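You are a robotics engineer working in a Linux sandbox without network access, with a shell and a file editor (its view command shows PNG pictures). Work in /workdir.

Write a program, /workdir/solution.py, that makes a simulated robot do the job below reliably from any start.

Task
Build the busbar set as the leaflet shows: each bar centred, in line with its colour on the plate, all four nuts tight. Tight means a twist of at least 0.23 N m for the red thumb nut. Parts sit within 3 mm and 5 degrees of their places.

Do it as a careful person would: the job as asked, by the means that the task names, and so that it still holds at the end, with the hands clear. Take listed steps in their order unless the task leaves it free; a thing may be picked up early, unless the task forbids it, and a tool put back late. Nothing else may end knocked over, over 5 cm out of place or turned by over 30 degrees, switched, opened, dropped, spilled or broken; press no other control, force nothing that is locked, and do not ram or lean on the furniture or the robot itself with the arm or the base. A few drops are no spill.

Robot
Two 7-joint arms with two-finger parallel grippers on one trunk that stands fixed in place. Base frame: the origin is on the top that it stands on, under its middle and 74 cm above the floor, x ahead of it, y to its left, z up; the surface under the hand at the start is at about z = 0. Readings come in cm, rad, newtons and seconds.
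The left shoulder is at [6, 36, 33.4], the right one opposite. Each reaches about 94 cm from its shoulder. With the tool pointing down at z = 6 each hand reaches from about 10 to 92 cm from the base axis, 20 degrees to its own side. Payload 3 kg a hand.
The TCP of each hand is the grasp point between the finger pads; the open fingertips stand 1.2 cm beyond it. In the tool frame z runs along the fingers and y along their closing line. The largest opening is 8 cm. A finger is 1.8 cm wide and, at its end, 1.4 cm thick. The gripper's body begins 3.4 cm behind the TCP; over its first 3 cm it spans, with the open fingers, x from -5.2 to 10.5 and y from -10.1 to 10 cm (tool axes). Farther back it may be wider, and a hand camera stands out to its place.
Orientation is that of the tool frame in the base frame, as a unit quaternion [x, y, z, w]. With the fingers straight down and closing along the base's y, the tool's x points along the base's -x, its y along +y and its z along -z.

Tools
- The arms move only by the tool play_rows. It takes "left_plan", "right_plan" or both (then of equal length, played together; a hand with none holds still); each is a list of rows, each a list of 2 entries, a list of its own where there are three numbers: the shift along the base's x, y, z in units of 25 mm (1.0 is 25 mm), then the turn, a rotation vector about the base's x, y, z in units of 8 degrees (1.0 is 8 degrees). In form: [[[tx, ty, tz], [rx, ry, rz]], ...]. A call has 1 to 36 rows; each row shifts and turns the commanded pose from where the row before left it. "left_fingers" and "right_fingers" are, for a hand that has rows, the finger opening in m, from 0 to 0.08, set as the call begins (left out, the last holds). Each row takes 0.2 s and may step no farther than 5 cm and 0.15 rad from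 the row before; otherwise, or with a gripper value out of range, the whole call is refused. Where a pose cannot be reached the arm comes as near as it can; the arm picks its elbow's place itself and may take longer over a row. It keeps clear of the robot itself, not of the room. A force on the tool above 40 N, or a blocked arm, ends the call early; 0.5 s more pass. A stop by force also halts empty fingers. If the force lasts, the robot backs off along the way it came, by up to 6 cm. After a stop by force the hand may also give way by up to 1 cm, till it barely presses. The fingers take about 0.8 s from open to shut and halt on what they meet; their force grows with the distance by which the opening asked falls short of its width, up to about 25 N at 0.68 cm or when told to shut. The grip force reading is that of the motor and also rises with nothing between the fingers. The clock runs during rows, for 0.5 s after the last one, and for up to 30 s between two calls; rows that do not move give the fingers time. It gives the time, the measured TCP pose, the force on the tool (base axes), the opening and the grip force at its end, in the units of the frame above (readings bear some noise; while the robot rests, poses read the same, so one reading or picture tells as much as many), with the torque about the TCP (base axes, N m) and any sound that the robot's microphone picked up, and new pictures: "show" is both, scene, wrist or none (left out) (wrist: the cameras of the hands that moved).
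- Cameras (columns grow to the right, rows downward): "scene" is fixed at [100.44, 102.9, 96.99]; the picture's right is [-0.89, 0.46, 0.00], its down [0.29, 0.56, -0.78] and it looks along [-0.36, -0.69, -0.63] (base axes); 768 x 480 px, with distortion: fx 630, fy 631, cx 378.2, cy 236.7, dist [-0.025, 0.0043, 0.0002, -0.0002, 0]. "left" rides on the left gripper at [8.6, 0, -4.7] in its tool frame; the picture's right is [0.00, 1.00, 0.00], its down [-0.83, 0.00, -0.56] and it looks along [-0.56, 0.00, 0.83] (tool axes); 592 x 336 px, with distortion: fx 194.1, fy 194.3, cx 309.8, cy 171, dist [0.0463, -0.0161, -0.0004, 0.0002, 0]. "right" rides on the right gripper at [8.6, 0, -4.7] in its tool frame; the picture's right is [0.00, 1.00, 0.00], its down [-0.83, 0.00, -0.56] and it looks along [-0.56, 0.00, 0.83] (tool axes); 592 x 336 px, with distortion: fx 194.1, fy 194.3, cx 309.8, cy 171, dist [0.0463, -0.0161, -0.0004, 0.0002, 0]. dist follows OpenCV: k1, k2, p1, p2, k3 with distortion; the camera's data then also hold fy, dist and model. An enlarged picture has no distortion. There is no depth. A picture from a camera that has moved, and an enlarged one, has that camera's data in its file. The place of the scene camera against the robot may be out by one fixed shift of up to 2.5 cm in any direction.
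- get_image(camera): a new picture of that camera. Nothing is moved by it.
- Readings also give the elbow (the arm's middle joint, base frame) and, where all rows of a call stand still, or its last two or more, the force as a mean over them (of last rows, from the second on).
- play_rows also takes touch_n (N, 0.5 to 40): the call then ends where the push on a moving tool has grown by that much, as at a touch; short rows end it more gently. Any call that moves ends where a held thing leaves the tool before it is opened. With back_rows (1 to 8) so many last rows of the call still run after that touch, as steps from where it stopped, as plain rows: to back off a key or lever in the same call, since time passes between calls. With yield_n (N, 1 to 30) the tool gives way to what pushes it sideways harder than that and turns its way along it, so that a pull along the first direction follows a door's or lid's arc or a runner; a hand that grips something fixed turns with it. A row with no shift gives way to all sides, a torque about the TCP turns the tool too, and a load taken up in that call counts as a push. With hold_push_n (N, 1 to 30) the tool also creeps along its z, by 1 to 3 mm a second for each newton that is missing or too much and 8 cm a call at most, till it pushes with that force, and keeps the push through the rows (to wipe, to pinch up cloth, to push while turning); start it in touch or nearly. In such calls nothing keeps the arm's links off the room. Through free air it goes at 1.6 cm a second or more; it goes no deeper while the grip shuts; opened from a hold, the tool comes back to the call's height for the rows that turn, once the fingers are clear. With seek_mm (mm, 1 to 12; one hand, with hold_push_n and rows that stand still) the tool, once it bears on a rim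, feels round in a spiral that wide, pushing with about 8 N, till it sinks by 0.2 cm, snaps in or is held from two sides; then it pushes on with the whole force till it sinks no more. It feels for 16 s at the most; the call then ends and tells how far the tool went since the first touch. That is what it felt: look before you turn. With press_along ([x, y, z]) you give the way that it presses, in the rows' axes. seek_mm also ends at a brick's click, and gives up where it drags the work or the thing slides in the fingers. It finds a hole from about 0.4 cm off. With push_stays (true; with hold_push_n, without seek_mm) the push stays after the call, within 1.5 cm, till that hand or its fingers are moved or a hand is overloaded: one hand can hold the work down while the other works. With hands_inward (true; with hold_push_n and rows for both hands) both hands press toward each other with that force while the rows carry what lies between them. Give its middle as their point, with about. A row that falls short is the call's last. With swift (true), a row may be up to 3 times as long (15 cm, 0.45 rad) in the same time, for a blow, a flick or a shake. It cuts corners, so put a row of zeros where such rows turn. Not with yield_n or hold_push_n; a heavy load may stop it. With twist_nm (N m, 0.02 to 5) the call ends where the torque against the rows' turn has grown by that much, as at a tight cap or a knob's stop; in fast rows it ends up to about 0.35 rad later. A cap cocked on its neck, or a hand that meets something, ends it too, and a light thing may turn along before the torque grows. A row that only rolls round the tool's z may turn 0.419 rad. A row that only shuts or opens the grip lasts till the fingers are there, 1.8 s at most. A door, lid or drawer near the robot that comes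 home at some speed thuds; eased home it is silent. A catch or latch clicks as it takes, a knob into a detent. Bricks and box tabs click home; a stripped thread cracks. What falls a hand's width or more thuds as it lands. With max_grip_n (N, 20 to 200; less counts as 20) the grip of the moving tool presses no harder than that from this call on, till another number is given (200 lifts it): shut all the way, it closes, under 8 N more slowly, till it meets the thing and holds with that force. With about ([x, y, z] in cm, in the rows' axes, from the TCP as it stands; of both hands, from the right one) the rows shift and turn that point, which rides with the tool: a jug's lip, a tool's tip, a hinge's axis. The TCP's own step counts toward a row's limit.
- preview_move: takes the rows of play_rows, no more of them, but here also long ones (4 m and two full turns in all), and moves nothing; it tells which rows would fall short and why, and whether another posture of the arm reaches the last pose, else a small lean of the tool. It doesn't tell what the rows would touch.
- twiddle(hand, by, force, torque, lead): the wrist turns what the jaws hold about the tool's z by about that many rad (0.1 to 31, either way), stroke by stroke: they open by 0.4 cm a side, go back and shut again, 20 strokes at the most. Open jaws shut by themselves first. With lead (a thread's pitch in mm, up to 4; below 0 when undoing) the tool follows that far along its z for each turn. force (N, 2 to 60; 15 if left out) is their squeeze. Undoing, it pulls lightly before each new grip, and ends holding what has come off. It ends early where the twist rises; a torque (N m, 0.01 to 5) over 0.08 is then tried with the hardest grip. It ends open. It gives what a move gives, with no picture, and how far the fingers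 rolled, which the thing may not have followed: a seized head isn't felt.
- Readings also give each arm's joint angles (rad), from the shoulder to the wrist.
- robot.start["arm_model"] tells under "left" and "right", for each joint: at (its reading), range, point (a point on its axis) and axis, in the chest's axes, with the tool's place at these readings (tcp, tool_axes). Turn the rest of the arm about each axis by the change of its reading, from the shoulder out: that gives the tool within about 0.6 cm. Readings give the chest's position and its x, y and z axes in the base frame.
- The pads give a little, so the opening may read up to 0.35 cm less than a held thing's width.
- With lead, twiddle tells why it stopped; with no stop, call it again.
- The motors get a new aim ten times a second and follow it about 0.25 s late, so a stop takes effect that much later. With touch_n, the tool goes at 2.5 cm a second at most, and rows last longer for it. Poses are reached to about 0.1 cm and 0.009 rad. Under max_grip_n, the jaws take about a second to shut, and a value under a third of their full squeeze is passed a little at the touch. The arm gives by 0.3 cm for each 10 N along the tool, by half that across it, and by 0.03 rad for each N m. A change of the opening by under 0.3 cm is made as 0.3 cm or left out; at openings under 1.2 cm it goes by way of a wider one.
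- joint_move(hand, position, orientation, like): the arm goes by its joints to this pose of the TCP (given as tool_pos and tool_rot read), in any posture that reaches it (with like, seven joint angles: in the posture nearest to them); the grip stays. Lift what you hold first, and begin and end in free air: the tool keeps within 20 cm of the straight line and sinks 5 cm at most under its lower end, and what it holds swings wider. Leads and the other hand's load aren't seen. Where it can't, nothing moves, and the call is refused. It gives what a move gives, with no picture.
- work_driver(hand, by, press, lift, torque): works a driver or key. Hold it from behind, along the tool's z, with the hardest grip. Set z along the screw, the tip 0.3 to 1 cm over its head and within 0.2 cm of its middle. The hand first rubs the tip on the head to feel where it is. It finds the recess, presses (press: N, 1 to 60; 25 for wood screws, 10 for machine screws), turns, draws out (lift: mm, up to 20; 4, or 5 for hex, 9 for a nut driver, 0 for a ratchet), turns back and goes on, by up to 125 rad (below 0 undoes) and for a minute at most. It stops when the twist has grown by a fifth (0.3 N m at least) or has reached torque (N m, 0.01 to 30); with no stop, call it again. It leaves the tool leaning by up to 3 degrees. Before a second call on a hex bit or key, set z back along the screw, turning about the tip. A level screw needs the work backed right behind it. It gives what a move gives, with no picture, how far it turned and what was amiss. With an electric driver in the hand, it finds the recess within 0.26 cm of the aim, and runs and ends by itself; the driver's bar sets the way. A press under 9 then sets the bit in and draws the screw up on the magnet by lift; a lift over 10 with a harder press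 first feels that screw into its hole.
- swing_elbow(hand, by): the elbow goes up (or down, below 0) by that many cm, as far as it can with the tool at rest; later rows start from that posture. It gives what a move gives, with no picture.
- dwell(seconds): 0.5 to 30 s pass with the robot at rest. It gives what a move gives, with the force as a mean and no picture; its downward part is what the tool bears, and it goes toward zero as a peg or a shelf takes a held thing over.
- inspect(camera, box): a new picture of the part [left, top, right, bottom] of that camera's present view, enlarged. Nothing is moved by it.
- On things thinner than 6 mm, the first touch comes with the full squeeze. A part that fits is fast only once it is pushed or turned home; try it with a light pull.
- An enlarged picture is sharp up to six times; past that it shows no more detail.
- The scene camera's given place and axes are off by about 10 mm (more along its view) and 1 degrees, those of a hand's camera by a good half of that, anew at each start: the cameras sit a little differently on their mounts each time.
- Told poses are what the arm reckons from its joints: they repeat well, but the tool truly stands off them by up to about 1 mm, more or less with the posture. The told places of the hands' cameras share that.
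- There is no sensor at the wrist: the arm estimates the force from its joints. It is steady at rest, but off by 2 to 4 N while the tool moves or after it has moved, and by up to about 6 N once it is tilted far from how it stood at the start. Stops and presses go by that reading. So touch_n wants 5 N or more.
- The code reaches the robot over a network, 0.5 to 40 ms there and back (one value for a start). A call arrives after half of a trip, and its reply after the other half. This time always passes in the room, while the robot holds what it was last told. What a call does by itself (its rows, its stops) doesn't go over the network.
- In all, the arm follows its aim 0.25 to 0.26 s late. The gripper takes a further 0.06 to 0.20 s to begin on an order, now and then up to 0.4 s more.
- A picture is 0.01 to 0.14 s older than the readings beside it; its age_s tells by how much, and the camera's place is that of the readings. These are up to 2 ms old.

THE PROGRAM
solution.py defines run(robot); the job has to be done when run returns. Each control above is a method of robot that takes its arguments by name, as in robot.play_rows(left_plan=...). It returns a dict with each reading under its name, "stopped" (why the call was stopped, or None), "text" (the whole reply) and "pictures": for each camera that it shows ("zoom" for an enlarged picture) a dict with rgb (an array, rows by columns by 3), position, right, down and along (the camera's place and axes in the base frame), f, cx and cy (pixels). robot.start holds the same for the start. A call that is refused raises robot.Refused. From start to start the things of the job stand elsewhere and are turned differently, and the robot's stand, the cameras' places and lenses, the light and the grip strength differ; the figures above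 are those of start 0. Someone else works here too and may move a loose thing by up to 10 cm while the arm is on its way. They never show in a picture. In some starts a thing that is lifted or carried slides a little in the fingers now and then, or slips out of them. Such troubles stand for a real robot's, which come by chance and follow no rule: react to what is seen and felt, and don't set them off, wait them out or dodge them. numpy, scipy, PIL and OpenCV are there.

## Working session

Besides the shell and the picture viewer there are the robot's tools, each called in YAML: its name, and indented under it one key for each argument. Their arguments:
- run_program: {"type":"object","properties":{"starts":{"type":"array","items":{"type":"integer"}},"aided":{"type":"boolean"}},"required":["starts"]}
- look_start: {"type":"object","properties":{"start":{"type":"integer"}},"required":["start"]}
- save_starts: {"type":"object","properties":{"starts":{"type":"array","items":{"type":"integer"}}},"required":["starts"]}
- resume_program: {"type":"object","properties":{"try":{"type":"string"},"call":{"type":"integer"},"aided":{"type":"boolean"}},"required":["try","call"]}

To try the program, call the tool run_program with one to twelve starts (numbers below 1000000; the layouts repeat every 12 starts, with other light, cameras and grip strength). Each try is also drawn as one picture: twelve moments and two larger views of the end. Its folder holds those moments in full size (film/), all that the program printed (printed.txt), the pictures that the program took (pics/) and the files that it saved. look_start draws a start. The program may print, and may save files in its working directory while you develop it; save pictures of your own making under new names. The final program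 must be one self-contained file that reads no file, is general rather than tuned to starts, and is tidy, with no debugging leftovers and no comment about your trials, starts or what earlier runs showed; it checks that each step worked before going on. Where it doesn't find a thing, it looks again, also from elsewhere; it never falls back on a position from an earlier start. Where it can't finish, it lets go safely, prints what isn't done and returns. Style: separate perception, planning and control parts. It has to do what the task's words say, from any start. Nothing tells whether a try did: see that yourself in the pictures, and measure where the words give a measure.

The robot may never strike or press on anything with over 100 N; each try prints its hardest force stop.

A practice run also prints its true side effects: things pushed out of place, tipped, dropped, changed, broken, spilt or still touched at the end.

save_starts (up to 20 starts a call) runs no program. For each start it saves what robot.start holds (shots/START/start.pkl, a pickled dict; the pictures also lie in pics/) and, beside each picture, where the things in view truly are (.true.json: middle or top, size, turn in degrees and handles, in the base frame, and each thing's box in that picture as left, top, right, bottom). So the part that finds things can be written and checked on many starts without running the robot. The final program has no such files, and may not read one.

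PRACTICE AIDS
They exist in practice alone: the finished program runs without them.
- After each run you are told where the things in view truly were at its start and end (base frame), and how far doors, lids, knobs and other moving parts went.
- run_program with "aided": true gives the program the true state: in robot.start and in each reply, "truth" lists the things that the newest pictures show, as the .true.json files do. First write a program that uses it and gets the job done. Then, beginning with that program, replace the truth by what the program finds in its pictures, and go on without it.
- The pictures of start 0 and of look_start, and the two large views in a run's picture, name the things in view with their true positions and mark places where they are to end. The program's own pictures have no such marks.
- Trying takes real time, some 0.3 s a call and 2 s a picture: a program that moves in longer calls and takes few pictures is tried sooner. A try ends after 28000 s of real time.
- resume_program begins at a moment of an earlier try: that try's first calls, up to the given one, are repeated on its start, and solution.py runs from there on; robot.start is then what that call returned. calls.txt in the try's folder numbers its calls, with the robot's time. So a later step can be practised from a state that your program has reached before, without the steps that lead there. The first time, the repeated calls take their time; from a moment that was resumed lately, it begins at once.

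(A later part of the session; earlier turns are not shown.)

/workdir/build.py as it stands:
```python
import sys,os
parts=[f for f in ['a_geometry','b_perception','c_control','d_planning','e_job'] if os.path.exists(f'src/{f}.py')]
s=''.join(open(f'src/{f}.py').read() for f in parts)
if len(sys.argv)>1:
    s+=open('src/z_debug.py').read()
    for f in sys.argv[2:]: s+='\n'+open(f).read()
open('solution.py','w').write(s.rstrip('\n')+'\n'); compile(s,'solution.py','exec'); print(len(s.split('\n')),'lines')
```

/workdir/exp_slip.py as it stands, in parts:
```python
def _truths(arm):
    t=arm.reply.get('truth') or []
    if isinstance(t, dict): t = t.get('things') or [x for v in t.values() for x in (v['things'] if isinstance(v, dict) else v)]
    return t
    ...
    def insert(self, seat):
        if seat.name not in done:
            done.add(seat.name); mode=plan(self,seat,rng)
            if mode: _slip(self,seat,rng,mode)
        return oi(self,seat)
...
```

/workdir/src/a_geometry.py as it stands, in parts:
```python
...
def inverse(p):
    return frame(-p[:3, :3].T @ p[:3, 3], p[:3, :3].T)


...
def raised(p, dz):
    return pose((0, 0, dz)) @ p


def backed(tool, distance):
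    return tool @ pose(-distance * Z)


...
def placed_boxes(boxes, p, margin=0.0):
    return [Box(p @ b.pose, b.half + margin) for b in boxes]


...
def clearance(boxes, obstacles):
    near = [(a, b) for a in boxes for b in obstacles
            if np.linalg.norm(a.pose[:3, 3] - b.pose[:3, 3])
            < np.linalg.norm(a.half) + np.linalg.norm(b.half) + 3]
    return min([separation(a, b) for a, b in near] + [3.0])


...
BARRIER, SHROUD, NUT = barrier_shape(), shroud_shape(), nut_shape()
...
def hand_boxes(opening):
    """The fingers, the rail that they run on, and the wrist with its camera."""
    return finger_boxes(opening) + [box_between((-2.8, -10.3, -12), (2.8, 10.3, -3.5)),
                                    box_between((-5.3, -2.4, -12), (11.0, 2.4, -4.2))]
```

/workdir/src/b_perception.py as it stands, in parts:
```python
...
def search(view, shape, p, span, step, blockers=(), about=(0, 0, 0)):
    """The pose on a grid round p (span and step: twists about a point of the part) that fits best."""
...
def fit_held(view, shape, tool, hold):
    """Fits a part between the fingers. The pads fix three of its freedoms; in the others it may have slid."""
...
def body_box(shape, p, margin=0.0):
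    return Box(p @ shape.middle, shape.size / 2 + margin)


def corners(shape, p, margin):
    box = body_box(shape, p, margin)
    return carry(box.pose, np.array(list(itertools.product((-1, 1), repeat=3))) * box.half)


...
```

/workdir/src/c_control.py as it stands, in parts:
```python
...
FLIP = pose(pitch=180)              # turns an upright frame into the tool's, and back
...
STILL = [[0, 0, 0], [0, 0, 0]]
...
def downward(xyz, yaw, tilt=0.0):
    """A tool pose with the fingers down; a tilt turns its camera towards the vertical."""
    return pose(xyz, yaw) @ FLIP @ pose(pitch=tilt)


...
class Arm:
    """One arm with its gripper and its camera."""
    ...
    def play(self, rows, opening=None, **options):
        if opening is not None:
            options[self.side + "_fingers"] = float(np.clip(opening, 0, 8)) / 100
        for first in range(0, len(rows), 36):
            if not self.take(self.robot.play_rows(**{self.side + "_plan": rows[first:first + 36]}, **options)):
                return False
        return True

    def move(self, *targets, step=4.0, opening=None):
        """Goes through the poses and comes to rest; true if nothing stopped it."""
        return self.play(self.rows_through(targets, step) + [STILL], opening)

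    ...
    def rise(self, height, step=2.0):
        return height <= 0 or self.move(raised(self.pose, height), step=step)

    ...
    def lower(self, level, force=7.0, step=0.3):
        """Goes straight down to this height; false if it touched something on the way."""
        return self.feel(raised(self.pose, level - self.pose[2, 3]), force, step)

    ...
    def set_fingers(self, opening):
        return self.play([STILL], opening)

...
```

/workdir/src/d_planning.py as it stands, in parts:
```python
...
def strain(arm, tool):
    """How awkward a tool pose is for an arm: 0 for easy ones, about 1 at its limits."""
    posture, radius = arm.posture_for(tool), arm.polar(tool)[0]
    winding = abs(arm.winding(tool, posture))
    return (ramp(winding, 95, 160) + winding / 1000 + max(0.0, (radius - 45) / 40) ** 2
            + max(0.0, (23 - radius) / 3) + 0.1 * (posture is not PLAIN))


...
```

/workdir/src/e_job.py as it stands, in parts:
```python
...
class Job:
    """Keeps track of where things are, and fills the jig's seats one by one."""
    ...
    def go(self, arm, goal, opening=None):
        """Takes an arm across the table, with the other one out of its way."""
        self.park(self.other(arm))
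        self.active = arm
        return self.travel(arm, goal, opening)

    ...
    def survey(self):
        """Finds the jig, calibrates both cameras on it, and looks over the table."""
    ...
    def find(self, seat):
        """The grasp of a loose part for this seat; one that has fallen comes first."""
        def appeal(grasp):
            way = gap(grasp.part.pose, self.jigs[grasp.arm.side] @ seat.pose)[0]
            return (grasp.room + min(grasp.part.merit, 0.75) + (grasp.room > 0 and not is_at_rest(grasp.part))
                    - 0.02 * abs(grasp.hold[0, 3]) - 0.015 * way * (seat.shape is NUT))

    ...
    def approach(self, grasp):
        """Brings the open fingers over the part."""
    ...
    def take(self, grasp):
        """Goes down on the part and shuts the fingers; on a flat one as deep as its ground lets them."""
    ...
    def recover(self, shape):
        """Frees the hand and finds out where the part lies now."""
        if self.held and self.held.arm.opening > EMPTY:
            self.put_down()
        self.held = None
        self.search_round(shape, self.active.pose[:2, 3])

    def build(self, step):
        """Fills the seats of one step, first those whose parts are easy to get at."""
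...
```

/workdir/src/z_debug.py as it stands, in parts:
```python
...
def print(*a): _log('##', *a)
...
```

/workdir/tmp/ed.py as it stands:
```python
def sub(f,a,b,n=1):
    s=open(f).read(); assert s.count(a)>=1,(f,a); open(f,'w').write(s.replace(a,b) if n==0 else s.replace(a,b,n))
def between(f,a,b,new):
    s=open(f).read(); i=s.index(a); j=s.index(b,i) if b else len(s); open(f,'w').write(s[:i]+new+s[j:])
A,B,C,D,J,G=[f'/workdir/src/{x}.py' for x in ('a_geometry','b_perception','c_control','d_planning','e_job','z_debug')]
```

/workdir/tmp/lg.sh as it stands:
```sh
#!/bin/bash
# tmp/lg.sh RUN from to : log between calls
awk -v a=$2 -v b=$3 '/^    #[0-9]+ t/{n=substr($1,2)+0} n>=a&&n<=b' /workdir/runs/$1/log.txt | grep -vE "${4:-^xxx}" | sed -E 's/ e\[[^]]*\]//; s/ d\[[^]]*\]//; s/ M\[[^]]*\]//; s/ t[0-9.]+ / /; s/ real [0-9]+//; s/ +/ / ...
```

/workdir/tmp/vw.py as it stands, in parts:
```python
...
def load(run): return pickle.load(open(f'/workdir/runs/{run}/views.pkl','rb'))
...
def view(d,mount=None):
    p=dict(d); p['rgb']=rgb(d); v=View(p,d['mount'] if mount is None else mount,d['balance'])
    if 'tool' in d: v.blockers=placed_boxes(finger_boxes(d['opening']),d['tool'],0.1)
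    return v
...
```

```bash
cd /workdir && for s in 3 5; do tmp/lg.sh 035_start$s 43 43 'view|> '|head -1; done; tmp/lg.sh 035_start8 43 82 'view|> |w8.00|w7.9|fit jig|hold' | cut -c1-120
```

```text
 #43 l (61.55,12.35,5.04|-89.95,40.20,-0.33) w3.47 F[-0.3 -0.9 -2.6] STOP stopped in row 3 : TOUCH 
 #43 l (67.67,13.95,1.50|-60.04,39.92,-0.11) w4.21 F[ 0. -2. -0.5] [ 0.45 1.21 0.02 0.96 -0.38 1.59 -0.47] EL[35.21, 21.89, 36.99] STOP stopped in row 14 : TOUCH 
 #43 l (67.10,5.19,1.56|-59.74,30.42,0.33) w4.20 F[ 1.2 -2.1 3.2] [ 0.49 1.23 0.1 0.89 -0.34 1.51 -0.39] EL[34.29, 20.0,
 TRUTH red thumb nut (67.2, 5.1, 0.8) 64.0 0
 #44 l (67.08,5.25,1.54|-59.79,30.46,0.15) w2.92 F[-0.3 -1.5 0.8] [ 0.49 1.22 0.1 0.9 -0.34 1.51 -0.39] EL[34.29, 20.11,
 TRUTH red thumb nut (67.1, 5.1, 8.7) 64.0 0
 #45 l (67.06,5.23,9.48|-59.79,30.46,0.15) w2.92 F[ 0. -1. -1.6] [ 0.48 1.06 0.11 0.98 -0.34 1.58 -0.41] EL[33.6, 20.6, 
 TRUTH red thumb nut (59.0, 9.3, 7.5) 17.0 62
 #46 l (58.99,10.02,7.74|-90.24,-31.69,0.24) w2.92 F[0.1 1. 0.1] 
 TRUTH red thumb nut (59.0, 9.2, 2.0) 17.0 62
 #47 l (58.98,9.93,2.24|-90.18,-31.69,0.05) w2.92 F[-0.9 1.7 1.8] STOP stopped in row 21 : TOUCH 
 TRUTH red thumb nut (59.6, 7.8, 0.8) 54.0 0
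 TRUTH red thumb nut (61.1, 5.1, 0.8) 82.0 0
 #48 l (59.00,9.95,2.26|-90.18,-31.69,0.05) w4.48 F[0.7 1.3 2.2] 
 #49 l (59.02,9.98,7.20|-90.18,-31.69,0.05) w4.52 F[ 0.3 0.4 -3.6] 
## STOOD []
 fallen (59.57,7.75,-0.07|69.93,0.06,0.01) q0.57 c1.00 s1.00
 fallen (65.78,-1.73,0.98|30.41,4.70,-19.03) q0.66 c1.00 s0.54
 fallen (61.22,0.18,0.94|39.21,-2.24,-10.59) q0.61 c1.00 s0.51
 fallen (59.59,7.77,-0.02|37.67,0.01,-0.00) q0.92 c1.00 s1.00
 fallen (59.98,3.47,3.92|145.41,11.16,16.40) q0.41 c0.67 s1.00
 fallen (60.77,1.09,2.05|106.34,-0.08,-0.03) q0.31 c0.75 s1.00
 fit nut (59.05,-20.76,-0.01|0.00,-0.00,-0.00) q0.60 c1.00 s1.00
 fit nut (63.64,-24.51,-0.02|-0.00,0.00,-0.00) q0.55 c1.00 s1.00
 #66 r (59.02,-20.83,7.19|90.00,0.00,0.32) w3.44 F[0.8 0.4 4.4] 
 fit nut (58.97,-20.67,-0.09|90.00,0.05,0.01) q0.92 c0.88 s1.00
 #68 r (59.00,-20.64,7.20|90.00,0.32,-0.32) w3.44 F[-0.5 -0.4 3.5] 
 #69 r (58.97,-20.65,1.49|90.00,0.32,-0.32) w3.44 F[1.8 0.2 2.9] 
 #70 r (58.97,-20.65,1.49|90.00,0.32,-0.32) w2.92 F[1.9 0.1 3. ] 
 TRUTH red thumb nut (59.0, -20.7, 3.3) 85.0 0
 #71 r (58.96,-20.71,3.96|90.00,0.16,-0.32) w2.92 F[-0.9 0.3 2.7] 
 TRUTH red thumb nut (53.5, 2.2, 10.9) 81.0 1
 #72 r (53.57,2.18,11.60|85.38,-0.24,0.09) w2.92 F[0.3 2.7 1.3] 
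 fit nut (53.56,2.30,9.93|85.46,0.96,0.04) q0.73 c1.00 s0.96
 fit nut (53.56,2.18,10.01|85.46,-0.20,0.04) q0.89 c1.00 s0.96
 TRUTH red thumb nut (53.6, 2.0, 9.4) 80.0 0
 #74 r (53.65,2.08,10.13|84.89,0.24,-0.09) w2.92 F[1.9 0.1 0.9] 
 fit nut (53.70,2.71,8.26|84.91,-1.54,-0.15) q0.68 c0.93 s0.96
 fit nut (53.65,2.09,8.57|84.90,0.32,-0.15) q0.83 c1.00 s0.96
 TRUTH red thumb nut (53.5, 2.1, 9.4) 80.0 1
 #76 r (53.54,2.13,10.13|84.89,-0.24,0.09) w2.92 F[ 0.5 -1.2 1.4] 
 fit nut (53.51,2.19,8.51|84.87,1.59,0.07) q0.69 c1.00 s0.96
 fit nut (53.51,2.12,8.58|84.87,-0.09,0.07) q0.81 c1.00 s0.96
 TRUTH red thumb nut (53.5, 2.1, 8.2) 80.0 0
 #78 r (53.53,2.15,8.92|84.89,-0.24,0.09) w2.92 F[ 1.3 -0.6 2.2] STOP stopped in row 6 : TOUCH 
 fit nut (53.53,2.13,7.36|-4.80,-0.43,-0.15) q0.97 c1.00 s0.96
 TRUTH red thumb nut (53.5, 2.1, 8.0) 79.0 0
 #80 r (53.53,2.12,8.68|-94.46,-0.22,0.58) w4.52 F[1.8 2.5 1.9] ['fingers rolled: 12.566', 'strokes: 7']
 fit nut (53.57,2.10,7.11|-4.80,-0.01,0.45) q0.96 c0.98 s1.00
## run down 6.050995557164006 5.804402683494129 -991.9787653613946
 #82 r (53.53,2.09,11.62|-94.46,-0.22,0.58) w4.52 F[3.1 3. 2.5] 
## AFTER []
```

```bash
cd /workdir && python3 - <<'E'
import sys; sys.path.insert(0,'tmp')
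from ed import *
between(D,'    tools = [downward((x, y, 0), -arm.sign * 90, tilt)','def plan_turn','''    def appeal(tool):
        room = clearance(placed_boxes(hand_boxes(6), tool) + [body_box(shape, tool @ inverse(hold), 1.0)], obstacles)
        return 2 * room - strain(arm, backed(tool, 20)) - 0.1 * tool[0, 3]

    tools = [downward((x, arm.sign * y, 0), -arm.sign * yaw, tilt)
             for x in (54, 58, 62) for y in range(-10, 41, 5) for yaw in (90, 180, 270)]
    return max((raised(tool, -corners(shape, tool @ inverse(hold), 0)[:, 2].min()) for tool in tools), key=appeal)


''')
E
cat > exp.py <<'E'
def _main(robot):
    job=Job(robot); job.survey()
    def truth(arm): return [(x['centre'],x['tilt']) for x in _truths(arm) if 'nut' in x['name'] and x['tilt']>5]
    job.build(job.steps[0]); seats=job.steps[5]
    def tip(g,spot=None):
        arm=g.arm; job.take(job.approach(g)); arm.rise(8)
        t=downward((62,0,10),arm.sign*90,0); job.go(arm,t); arm.move(downward((62,0,10),arm.sign*90,88)); arm.lower(5.0); arm.rise(.3)
        arm.set_fingers(3.6); arm.play([STILL]*4); job.held=None; arm.rise(8); arm.move(raised(t,4)); print('TIPPED',truth(arm)); job.recover(NUT)
    for k in range(4):
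        tip(job.find(seats[k]))
        g=job.find(seats[k])
        job.build([seats[k]]); print('AFTER',truth(job.active))
    print('end')
MISHAPS=4
_ors=Arm.screw
Arm.screw=lambda self,a: _ors(self,720)+2000
E
python3 build.py debug exp_slip.py exp.py
```

```text
1910 lines
```

run_program:
  starts: [3,5]
  aided: true

```text
start 3: the program ran to its end; ended at 757 s after 305 calls; force stops 1, the hardest at 40 N; side effects: none; picture: runs/036_start3/film.png
truly, at the start (base frame, cm): brown support middle [67.3, -0.1, 1.3], turned -174.0 degrees; grey clamp middle [47.3, 35.2, 1.0], turned 168.0 degrees; brown support middle [61.0, 0.3, 1.3], turned 175.0 degrees; grey clamp middle [36.8, 31.4, 1.0], turned -180.0 degrees; red busbar middle [50.4, -33.4, 1.8], turned 104.0 degrees; yellow busbar middle [58.5, -31.3, 1.8], turned 104.0 degrees; blue busbar middle [46.3, -34.4, 1.8], turned 104.0 degrees; black busbar middle [54.5, -32.3, 1.8], turned 104.0 degrees; phase barrier middle [42.2, -35.4, 3.1], turned 104.0 degrees; phase barrier middle [38.2, -36.5, 3.1], turned 104.0 degrees; phase barrier middle [34.1, -37.5, 3.1], turned 104.0 degrees; clear shroud middle [62.9, 33.3, 1.2], turned 90.0 degrees; red thumb nut middle [67.2, -16.2, 0.8], turned 94.0 degrees; red thumb nut middle [59.2, -12.3, 0.8], turned 85.0 degrees; red thumb nut middle [67.2, 17.7, 0.8], turned 85.0 degrees; red thumb nut middle [61.6, 15.6, 0.8], turned 79.0 degrees
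truly, at the end (base frame, cm): 
## end
 real 608

start 5: the program ran to its end; ended at 725 s after 265 calls; force stops 0; side effects: none; picture: runs/036_start5/film.png
truly, at the start (base frame, cm): brown support middle [65.7, -2.9, 1.3], turned 170.0 degrees; grey clamp middle [42.5, 27.4, 1.0], turned 176.0 degrees; brown support middle [59.2, -2.1, 1.3], turned -177.0 degrees; grey clamp middle [36.0, 31.4, 1.0], turned -177.0 degrees; red busbar middle [50.5, -41.5, 1.8], turned 84.0 degrees; yellow busbar middle [58.9, -42.3, 1.8], turned 84.0 degrees; blue busbar middle [46.3, -41.0, 1.8], turned 84.0 degrees; black busbar middle [54.7, -41.9, 1.8], turned 84.0 degrees; phase barrier middle [42.2, -40.6, 3.1], turned 84.0 degrees; phase barrier middle [38.0, -40.2, 3.1], turned 84.0 degrees; phase barrier middle [33.8, -39.8, 3.1], turned 84.0 degrees; clear shroud middle [55.6, 28.2, 1.2], turned 91.0 degrees; red thumb nut middle [66.1, -20.8, 0.8], turned 111.0 degrees; red thumb nut middle [58.5, -24.0, 0.8], turned 80.0 degrees; red thumb nut middle [67.5, 14.2, 0.8], turned 85.0 degrees; red thumb nut middle [65.9, 9.3, 0.8], turned 91.0 degrees
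truly, at the end (base frame, cm): 
## end
 real 600
```

```bash
cd /workdir && for s in 3 5; do echo == $s; grep -E "^##|fallen|> take|passed its limit|TRUTH red thumb.* (1[0-9][0-9]|9.)$" runs/036_start$s/log.txt | sed -E 's/ e\[.*//; s/ real [0-9]+//; s/ +/ /g; s/hold\[.*//; s/F\[.*STOP//; s/TRUTH red thumb//' | awk '/fallen/{if(f++>1)next} !/fallen/{f=0} /nut \(/{if(t++>0)next} !/nut \(/{t=0} 1' | cut -c1-110 | tail -n +5; done
```

```text
== 3
 > take call 81 left (61.68,15.63,-0.10|-90.00,0.05,0.01) 
  nut (61.9, 4.9, 0.9) 109.0 178
## TIPPED [([61.9, 4.8, 0.8], 180)]
 fallen (62.14,4.88,-0.53|-2.83,-9.36,-0.99) q0.64 c1.00 s1.00
 fallen (45.63,11.30,2.74|105.13,30.89,-54.83) q0.81 c1.00 s0.34
 > take call 109 left (61.94,4.89,-0.07|-60.00,0.03,0.00) 
  nut (61.9, 4.9, 3.3) 114.0 180
## run down 6.023452828856211 5.777151413893071 -991.9787653613946
## AFTER [([53.8, 10.7, 8.0], 180)]
 > take call 128 right (59.25,-12.19,-0.10|0.00,0.06,0.01) 
  nut (62.2, -5.0, 0.8) -4.0 180
## TIPPED [([62.2, -5.0, 0.8], 180), ([53.8, 10.7, 8.0], 180)]
 fallen (62.25,-4.92,-0.54|95.57,0.02,-0.00) q0.74 c0.88 s1.00
 fallen (51.30,-5.95,3.01|105.83,31.94,-63.48) q0.75 c1.00 s0.34
 > take call 160 right (62.15,-4.86,-0.07|60.00,0.04,-0.00) 
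  nut (62.1, -5.0, 3.3) -4.0 180
## nut 2: nut 2 is not on its stud; trying again
 fallen (50.41,-6.10,2.60|-46.97,89.64,-42.33) q0.90 c1.00 s0.06
 fallen (45.14,-5.52,2.94|83.32,-0.03,-89.99) q0.88 c1.00 s0.06
 > take call 182 right (67.19,-16.03,-0.10|60.00,0.06,0.01) 
## run down 6.09382631220937 5.855260732500377 -991.9787653613946
## AFTER []
 > take call 203 left (67.24,17.73,-0.09|-60.00,0.05,0.00) 
 #209 t487.9 l (61.96,0.08,10.01|94.20,81.08,3.92) w2.91  stopped in row 13 : the force on the tool passed its
## TIPPED []
 fallen (61.97,2.11,-0.54|38.94,0.00,-0.01) q0.62 c1.00 s1.00
 fallen (45.96,11.26,3.32|-170.64,56.39,11.96) q0.67 c1.00 s0.71
 > take call 231 left (62.00,2.08,-0.05|-90.00,0.01,0.00) 
## run down 6.019443833031373 5.772084222851788 -991.9787653613946
## AFTER []
 > take call 262 left (35.84,-21.77,-0.07|-120.00,0.02,-0.01) 
  nut (35.8, -21.8, 0.8) 74.0 180
## TIPPED [([61.8, 6.3, 0.8], 180), ([52.6, -6.3, 8.0], 180), ([53.8, 10.7, 8.0], 180)]
 fallen (61.83,6.34,-0.55|95.90,0.02,-0.04) q0.61 c1.00 s1.00
 fallen (47.84,-5.88,2.82|85.09,10.26,-62.01) q0.82 c1.00 s0.39
 > take call 290 left (61.76,6.32,-0.09|-180.00,0.08,0.01) 
  nut (61.8, 6.3, 3.3) -77.0 180
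## run down 6.059760671676067 5.7978700365512665 -991.9787653613946
## AFTER []
## end
== 5
 > take call 75 left (67.58,14.20,-0.09|-60.00,0.05,0.00) 
## TIPPED []
 fallen (62.12,8.15,-0.22|44.78,-0.18,-0.03) q0.51 c1.00 s1.00
 fallen (47.71,4.90,2.99|62.36,-35.94,-49.66) q0.81 c1.00 s0.00
 > take call 103 left (62.05,8.08,-0.09|-150.00,0.05,0.01) 
## run down 6.069305332083642 5.820318121966261 -991.9787653613946
## AFTER []
 > take call 122 right (58.53,-23.95,-0.09|60.00,0.05,-0.01) 
  nut (61.6, -1.9, 0.8) 87.0 180
## TIPPED [([61.6, -1.9, 0.8], 180)]
 fallen (61.49,-2.21,-0.38|20.78,8.30,-13.71) q0.64 c1.00 s1.00
 fallen (51.94,5.06,3.37|179.24,-0.00,90.03) q0.84 c1.00 s0.08
 > take call 154 right (61.60,-1.93,-0.09|150.00,0.04,0.00) 
  nut (61.6, -1.8, 0.8) 87.0 180
## run down 6.098651968495425 5.834949441808982 -991.9787653613946
## AFTER [([37.1, -12.0, 8.0], 180)]
 > take call 171 right (66.16,-20.79,-0.08|60.00,0.04,0.00) 
  nut (61.9, -3.1, 0.8) 49.0 180
## TIPPED [([61.9, -3.1, 0.8], 180), ([37.1, -12.0, 8.0], 180)]
 fallen (61.82,-3.10,-0.55|134.65,0.06,0.03) q0.60 c1.00 s1.00
 fallen (52.14,-11.10,4.00|-131.63,35.17,-24.11) q0.53 c1.00 s0.56
 > take call 203 right (61.94,-3.08,-0.10|30.00,0.05,-0.00) 
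  nut (61.8, -3.1, 0.8) 48.0 180
## run down 6.078631954186245 5.824210324517171 -991.9787653613946
## AFTER []
 > take call 222 left (65.99,9.31,-0.09|-60.00,0.05,0.00) 
## TIPPED []
 fallen (62.57,9.10,-0.09|130.86,-0.02,-0.10) q0.49 c1.00 s1.00
 fallen (51.89,5.06,3.56|177.88,-0.00,90.02) q0.81 c1.00 s0.13
 > take call 250 left (62.66,9.16,-0.09|-30.00,0.05,0.00) 
## run down 6.067976233190759 5.837392769015166 -991.9787653613946
## AFTER []
## end
```

```bash
cd /workdir && tmp/lg.sh 036_start3 163 180 '> |fit jig|hold' | cut -c1-140 | head -40
```

```text
 #163 r (62.18,-4.89,1.51|59.90,0.08,0.31) w2.91 F[-1.5 3.5 -0.6] 
 TRUTH red thumb nut (62.1, -5.0, 3.3) -4.0 180
 #164 r (62.09,-4.90,3.99|59.90,0.08,0.31) w2.91 F[-1. 1.6 -2.2] 
 TRUTH red thumb nut (37.7, -5.3, 10.9) 22.0 180
 #165 r (37.61,-5.19,11.57|85.79,0.16,-0.01) w2.91 F[-0.1 1.7 0.6] 
 view 50 right f185 look_at_held
 fit nut (37.62,-4.96,9.77|85.85,7.91,-0.02) q0.75 c0.88 s0.96
 fit nut (37.61,-5.19,9.99|85.85,0.20,0.00) q0.75 c1.00 s0.96
 TRUTH red thumb nut (37.5, -5.2, 9.4) 22.0 179
 #167 r (37.46,-5.21,10.13|85.87,-0.09,-0.24) w2.91 F[-2.9 1.5 0.7] 
 view 51 right f185 look_at_held
 fit nut (37.49,-4.76,8.24|85.84,6.39,-0.30) q0.81 c0.88 s0.96
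 fit nut (37.47,-5.15,8.54|85.87,-0.01,-0.29) q0.75 c1.00 s0.96
 TRUTH red thumb nut (37.6, -5.8, 9.7) 22.0 173
 #169 r (37.56,-5.83,10.35|86.33,-6.56,0.29) w2.91 F[ 1.1 1.7 -0.6] 
 view 52 right f185 look_at_held
 fit nut (37.57,-5.11,8.49|86.42,2.79,0.28) q0.64 c1.00 s0.96
 fit nut (37.56,-5.21,8.54|86.41,-0.18,0.25) q0.75 c0.88 s0.96
 TRUTH red thumb nut (37.6, -5.8, 8.7) 22.0 173
 #171 r (37.56,-5.80,9.39|86.33,-6.56,0.29) w2.91 F[1.6 1.6 0.1] STOP stopped in row 5 : TOUCH 
 view 53 right f408 sight_nut
 fit nut (37.55,-5.19,7.60|-4.06,-0.03,0.09) q0.42 c1.00 s0.97
## nut 2: nut 2 is not on its stud; trying again
 #173 r (44.02,-14.82,19.00|-0.30,20.03,-0.40) w7.97 F[ 0.3 2.4 -0.1] 
 view 54 right f185 look_round
 #175 r (43.97,3.22,19.02|-0.10,20.04,0.10) w7.97 F[-0.6 0.3 0.3] 
 view 55 right f185 look_round
 #177 r (44.59,0.20,18.95|90.07,19.95,-0.07) w7.97 F[-0.3 -0.3 0.7] 
 view 56 right f185 look_round
 fallen (50.41,-6.10,2.60|-46.97,89.64,-42.33) q0.90 c1.00 s0.06
 fallen (45.14,-5.52,2.94|83.32,-0.03,-89.99) q0.88 c1.00 s0.06
 fallen (45.39,-5.79,2.01|122.03,-51.36,52.20) q0.00 c0.00 s0.00
 #179 r (67.21,-16.15,16.01|59.94,14.10,-0.09) w7.97 F[-2.1 1.1 0.1] 
 view 57 right f185 follow
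 fit nut (67.18,-16.10,-0.01|-0.00,0.01,-0.01) q0.58 c0.80 s1.00
```

```bash
cd /workdir && python3 - <<'E'
import glob,re,numpy as np
for f in sorted(glob.glob('runs/0[123]*/log.txt')):
    if f<'runs/016': continue
    cur=None; out=[]
    for l in open(f):
        if l.startswith('===== fill'): name=' '.join(l.split()[6:8])
        m=re.search(r'> take.*hold\[(.*?)\]',l)
        if m: cur=np.r_[[float(x) for x in m.group(1).split()],0]
        m=re.search(r'^      hold \((.*?)\|(.*?)\)',l)
        if m and cur is not None:
            h=np.r_[[float(x) for x in m.group(1).split(',')],float(m.group(2).split(',')[1])]
            if np.abs(h-cur)[:3].max()>.2 or abs(h[3]-cur[3])>1.5: out.append(f"{name} {np.round(h-cur,1)}")
            cur=h
    if out: print(f[5:-8],'; '.join(out))
E
cat > tmp/hn.py <<'E'
import sys; sys.path.insert(0,'/workdir/tmp')
from vw import *
from multiprocessing import Pool
def one(d):
    D=load(d.split('/')[-1]); out=[]
    for n,x in enumerate(D):
        if x['by']!='sight_nut' or x['opening']>3.2: continue
        v=view(x); r=[]
        for h in (downward((0,0,1.55),0),downward((0.35,0,1.55),0),downward((0,0,1.15),0),downward((-.2,0,1.35),0,6)):
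            f=fit_held(v,NUT,x['tool'],h); o=inverse(f.pose)@x['tool']@FLIP; r.append([o[0,3],o[2,3],np.degrees(o[0,2]),f.quality])
        out.append(r)
    return out
R=np.array(sum(Pool(2).map(one,sorted(glob.glob('/workdir/runs/036_*')+glob.glob('/workdir/runs/029_*')+glob.glob('/workdir/runs/035_*'))),[]))
print(R.shape); print(R.min(0)); print(R.max(0))
E
python3 tmp/hn.py; python3 tmp/vw.py 036_start3 51 53
```

```text
016_start11 right clamp [ 0.   0.  -0.   2.6]
016_start7 yellow bar [-0.1  0.   0.4 -2.5]
016_start8 barrier 1 [ 0.1  0.  -0.3 -1.4]
026_start11 nut 1 [-0.2  0.   0.1 -0.5]
026_start2 nut 3 [-0.3  0.   0.1  1.6]
029_start12 nut 3 [-0.1 -0.   0.1  1.8]
034_start3 yellow bar [-0.   0.  -0.2 -3. ]; yellow bar [-0.1  0.  -0.2 -2.9]; yellow bar [ 0.1  0.  -0.2 -2.3]; yellow bar [ 0.  -0.  -0.1 -2.5]; yellow bar [-0.1 -0.  -0.  -2.9]; yellow bar [-0.   0.  -0.1 -2.3]
034_start7 left support [-0.1 -0.   0.1 -4.3]; red bar [ 0.   0.   0.4 -2.6]; yellow bar [-0.1  0.2  0.   0. ]
034_start8 barrier 3 [-0.1  0.   0.   1.5]
036_start3 nut 2 [-0.6 -0.   0.2 -6.4]
(10, 4, 4)
[[-0.25  1.51 -0.08  0.86]
 [-0.26  1.5  -7.35  0.55]
 [-0.23  1.49 -7.63  0.55]
 [-0.27  1.59 -1.41  0.77]]
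[[0.01 1.7  0.73 0.98]
 [0.23 1.7  1.23 0.98]
 [0.2  1.69 0.67 0.98]
 [0.03 1.72 1.22 0.98]]
```

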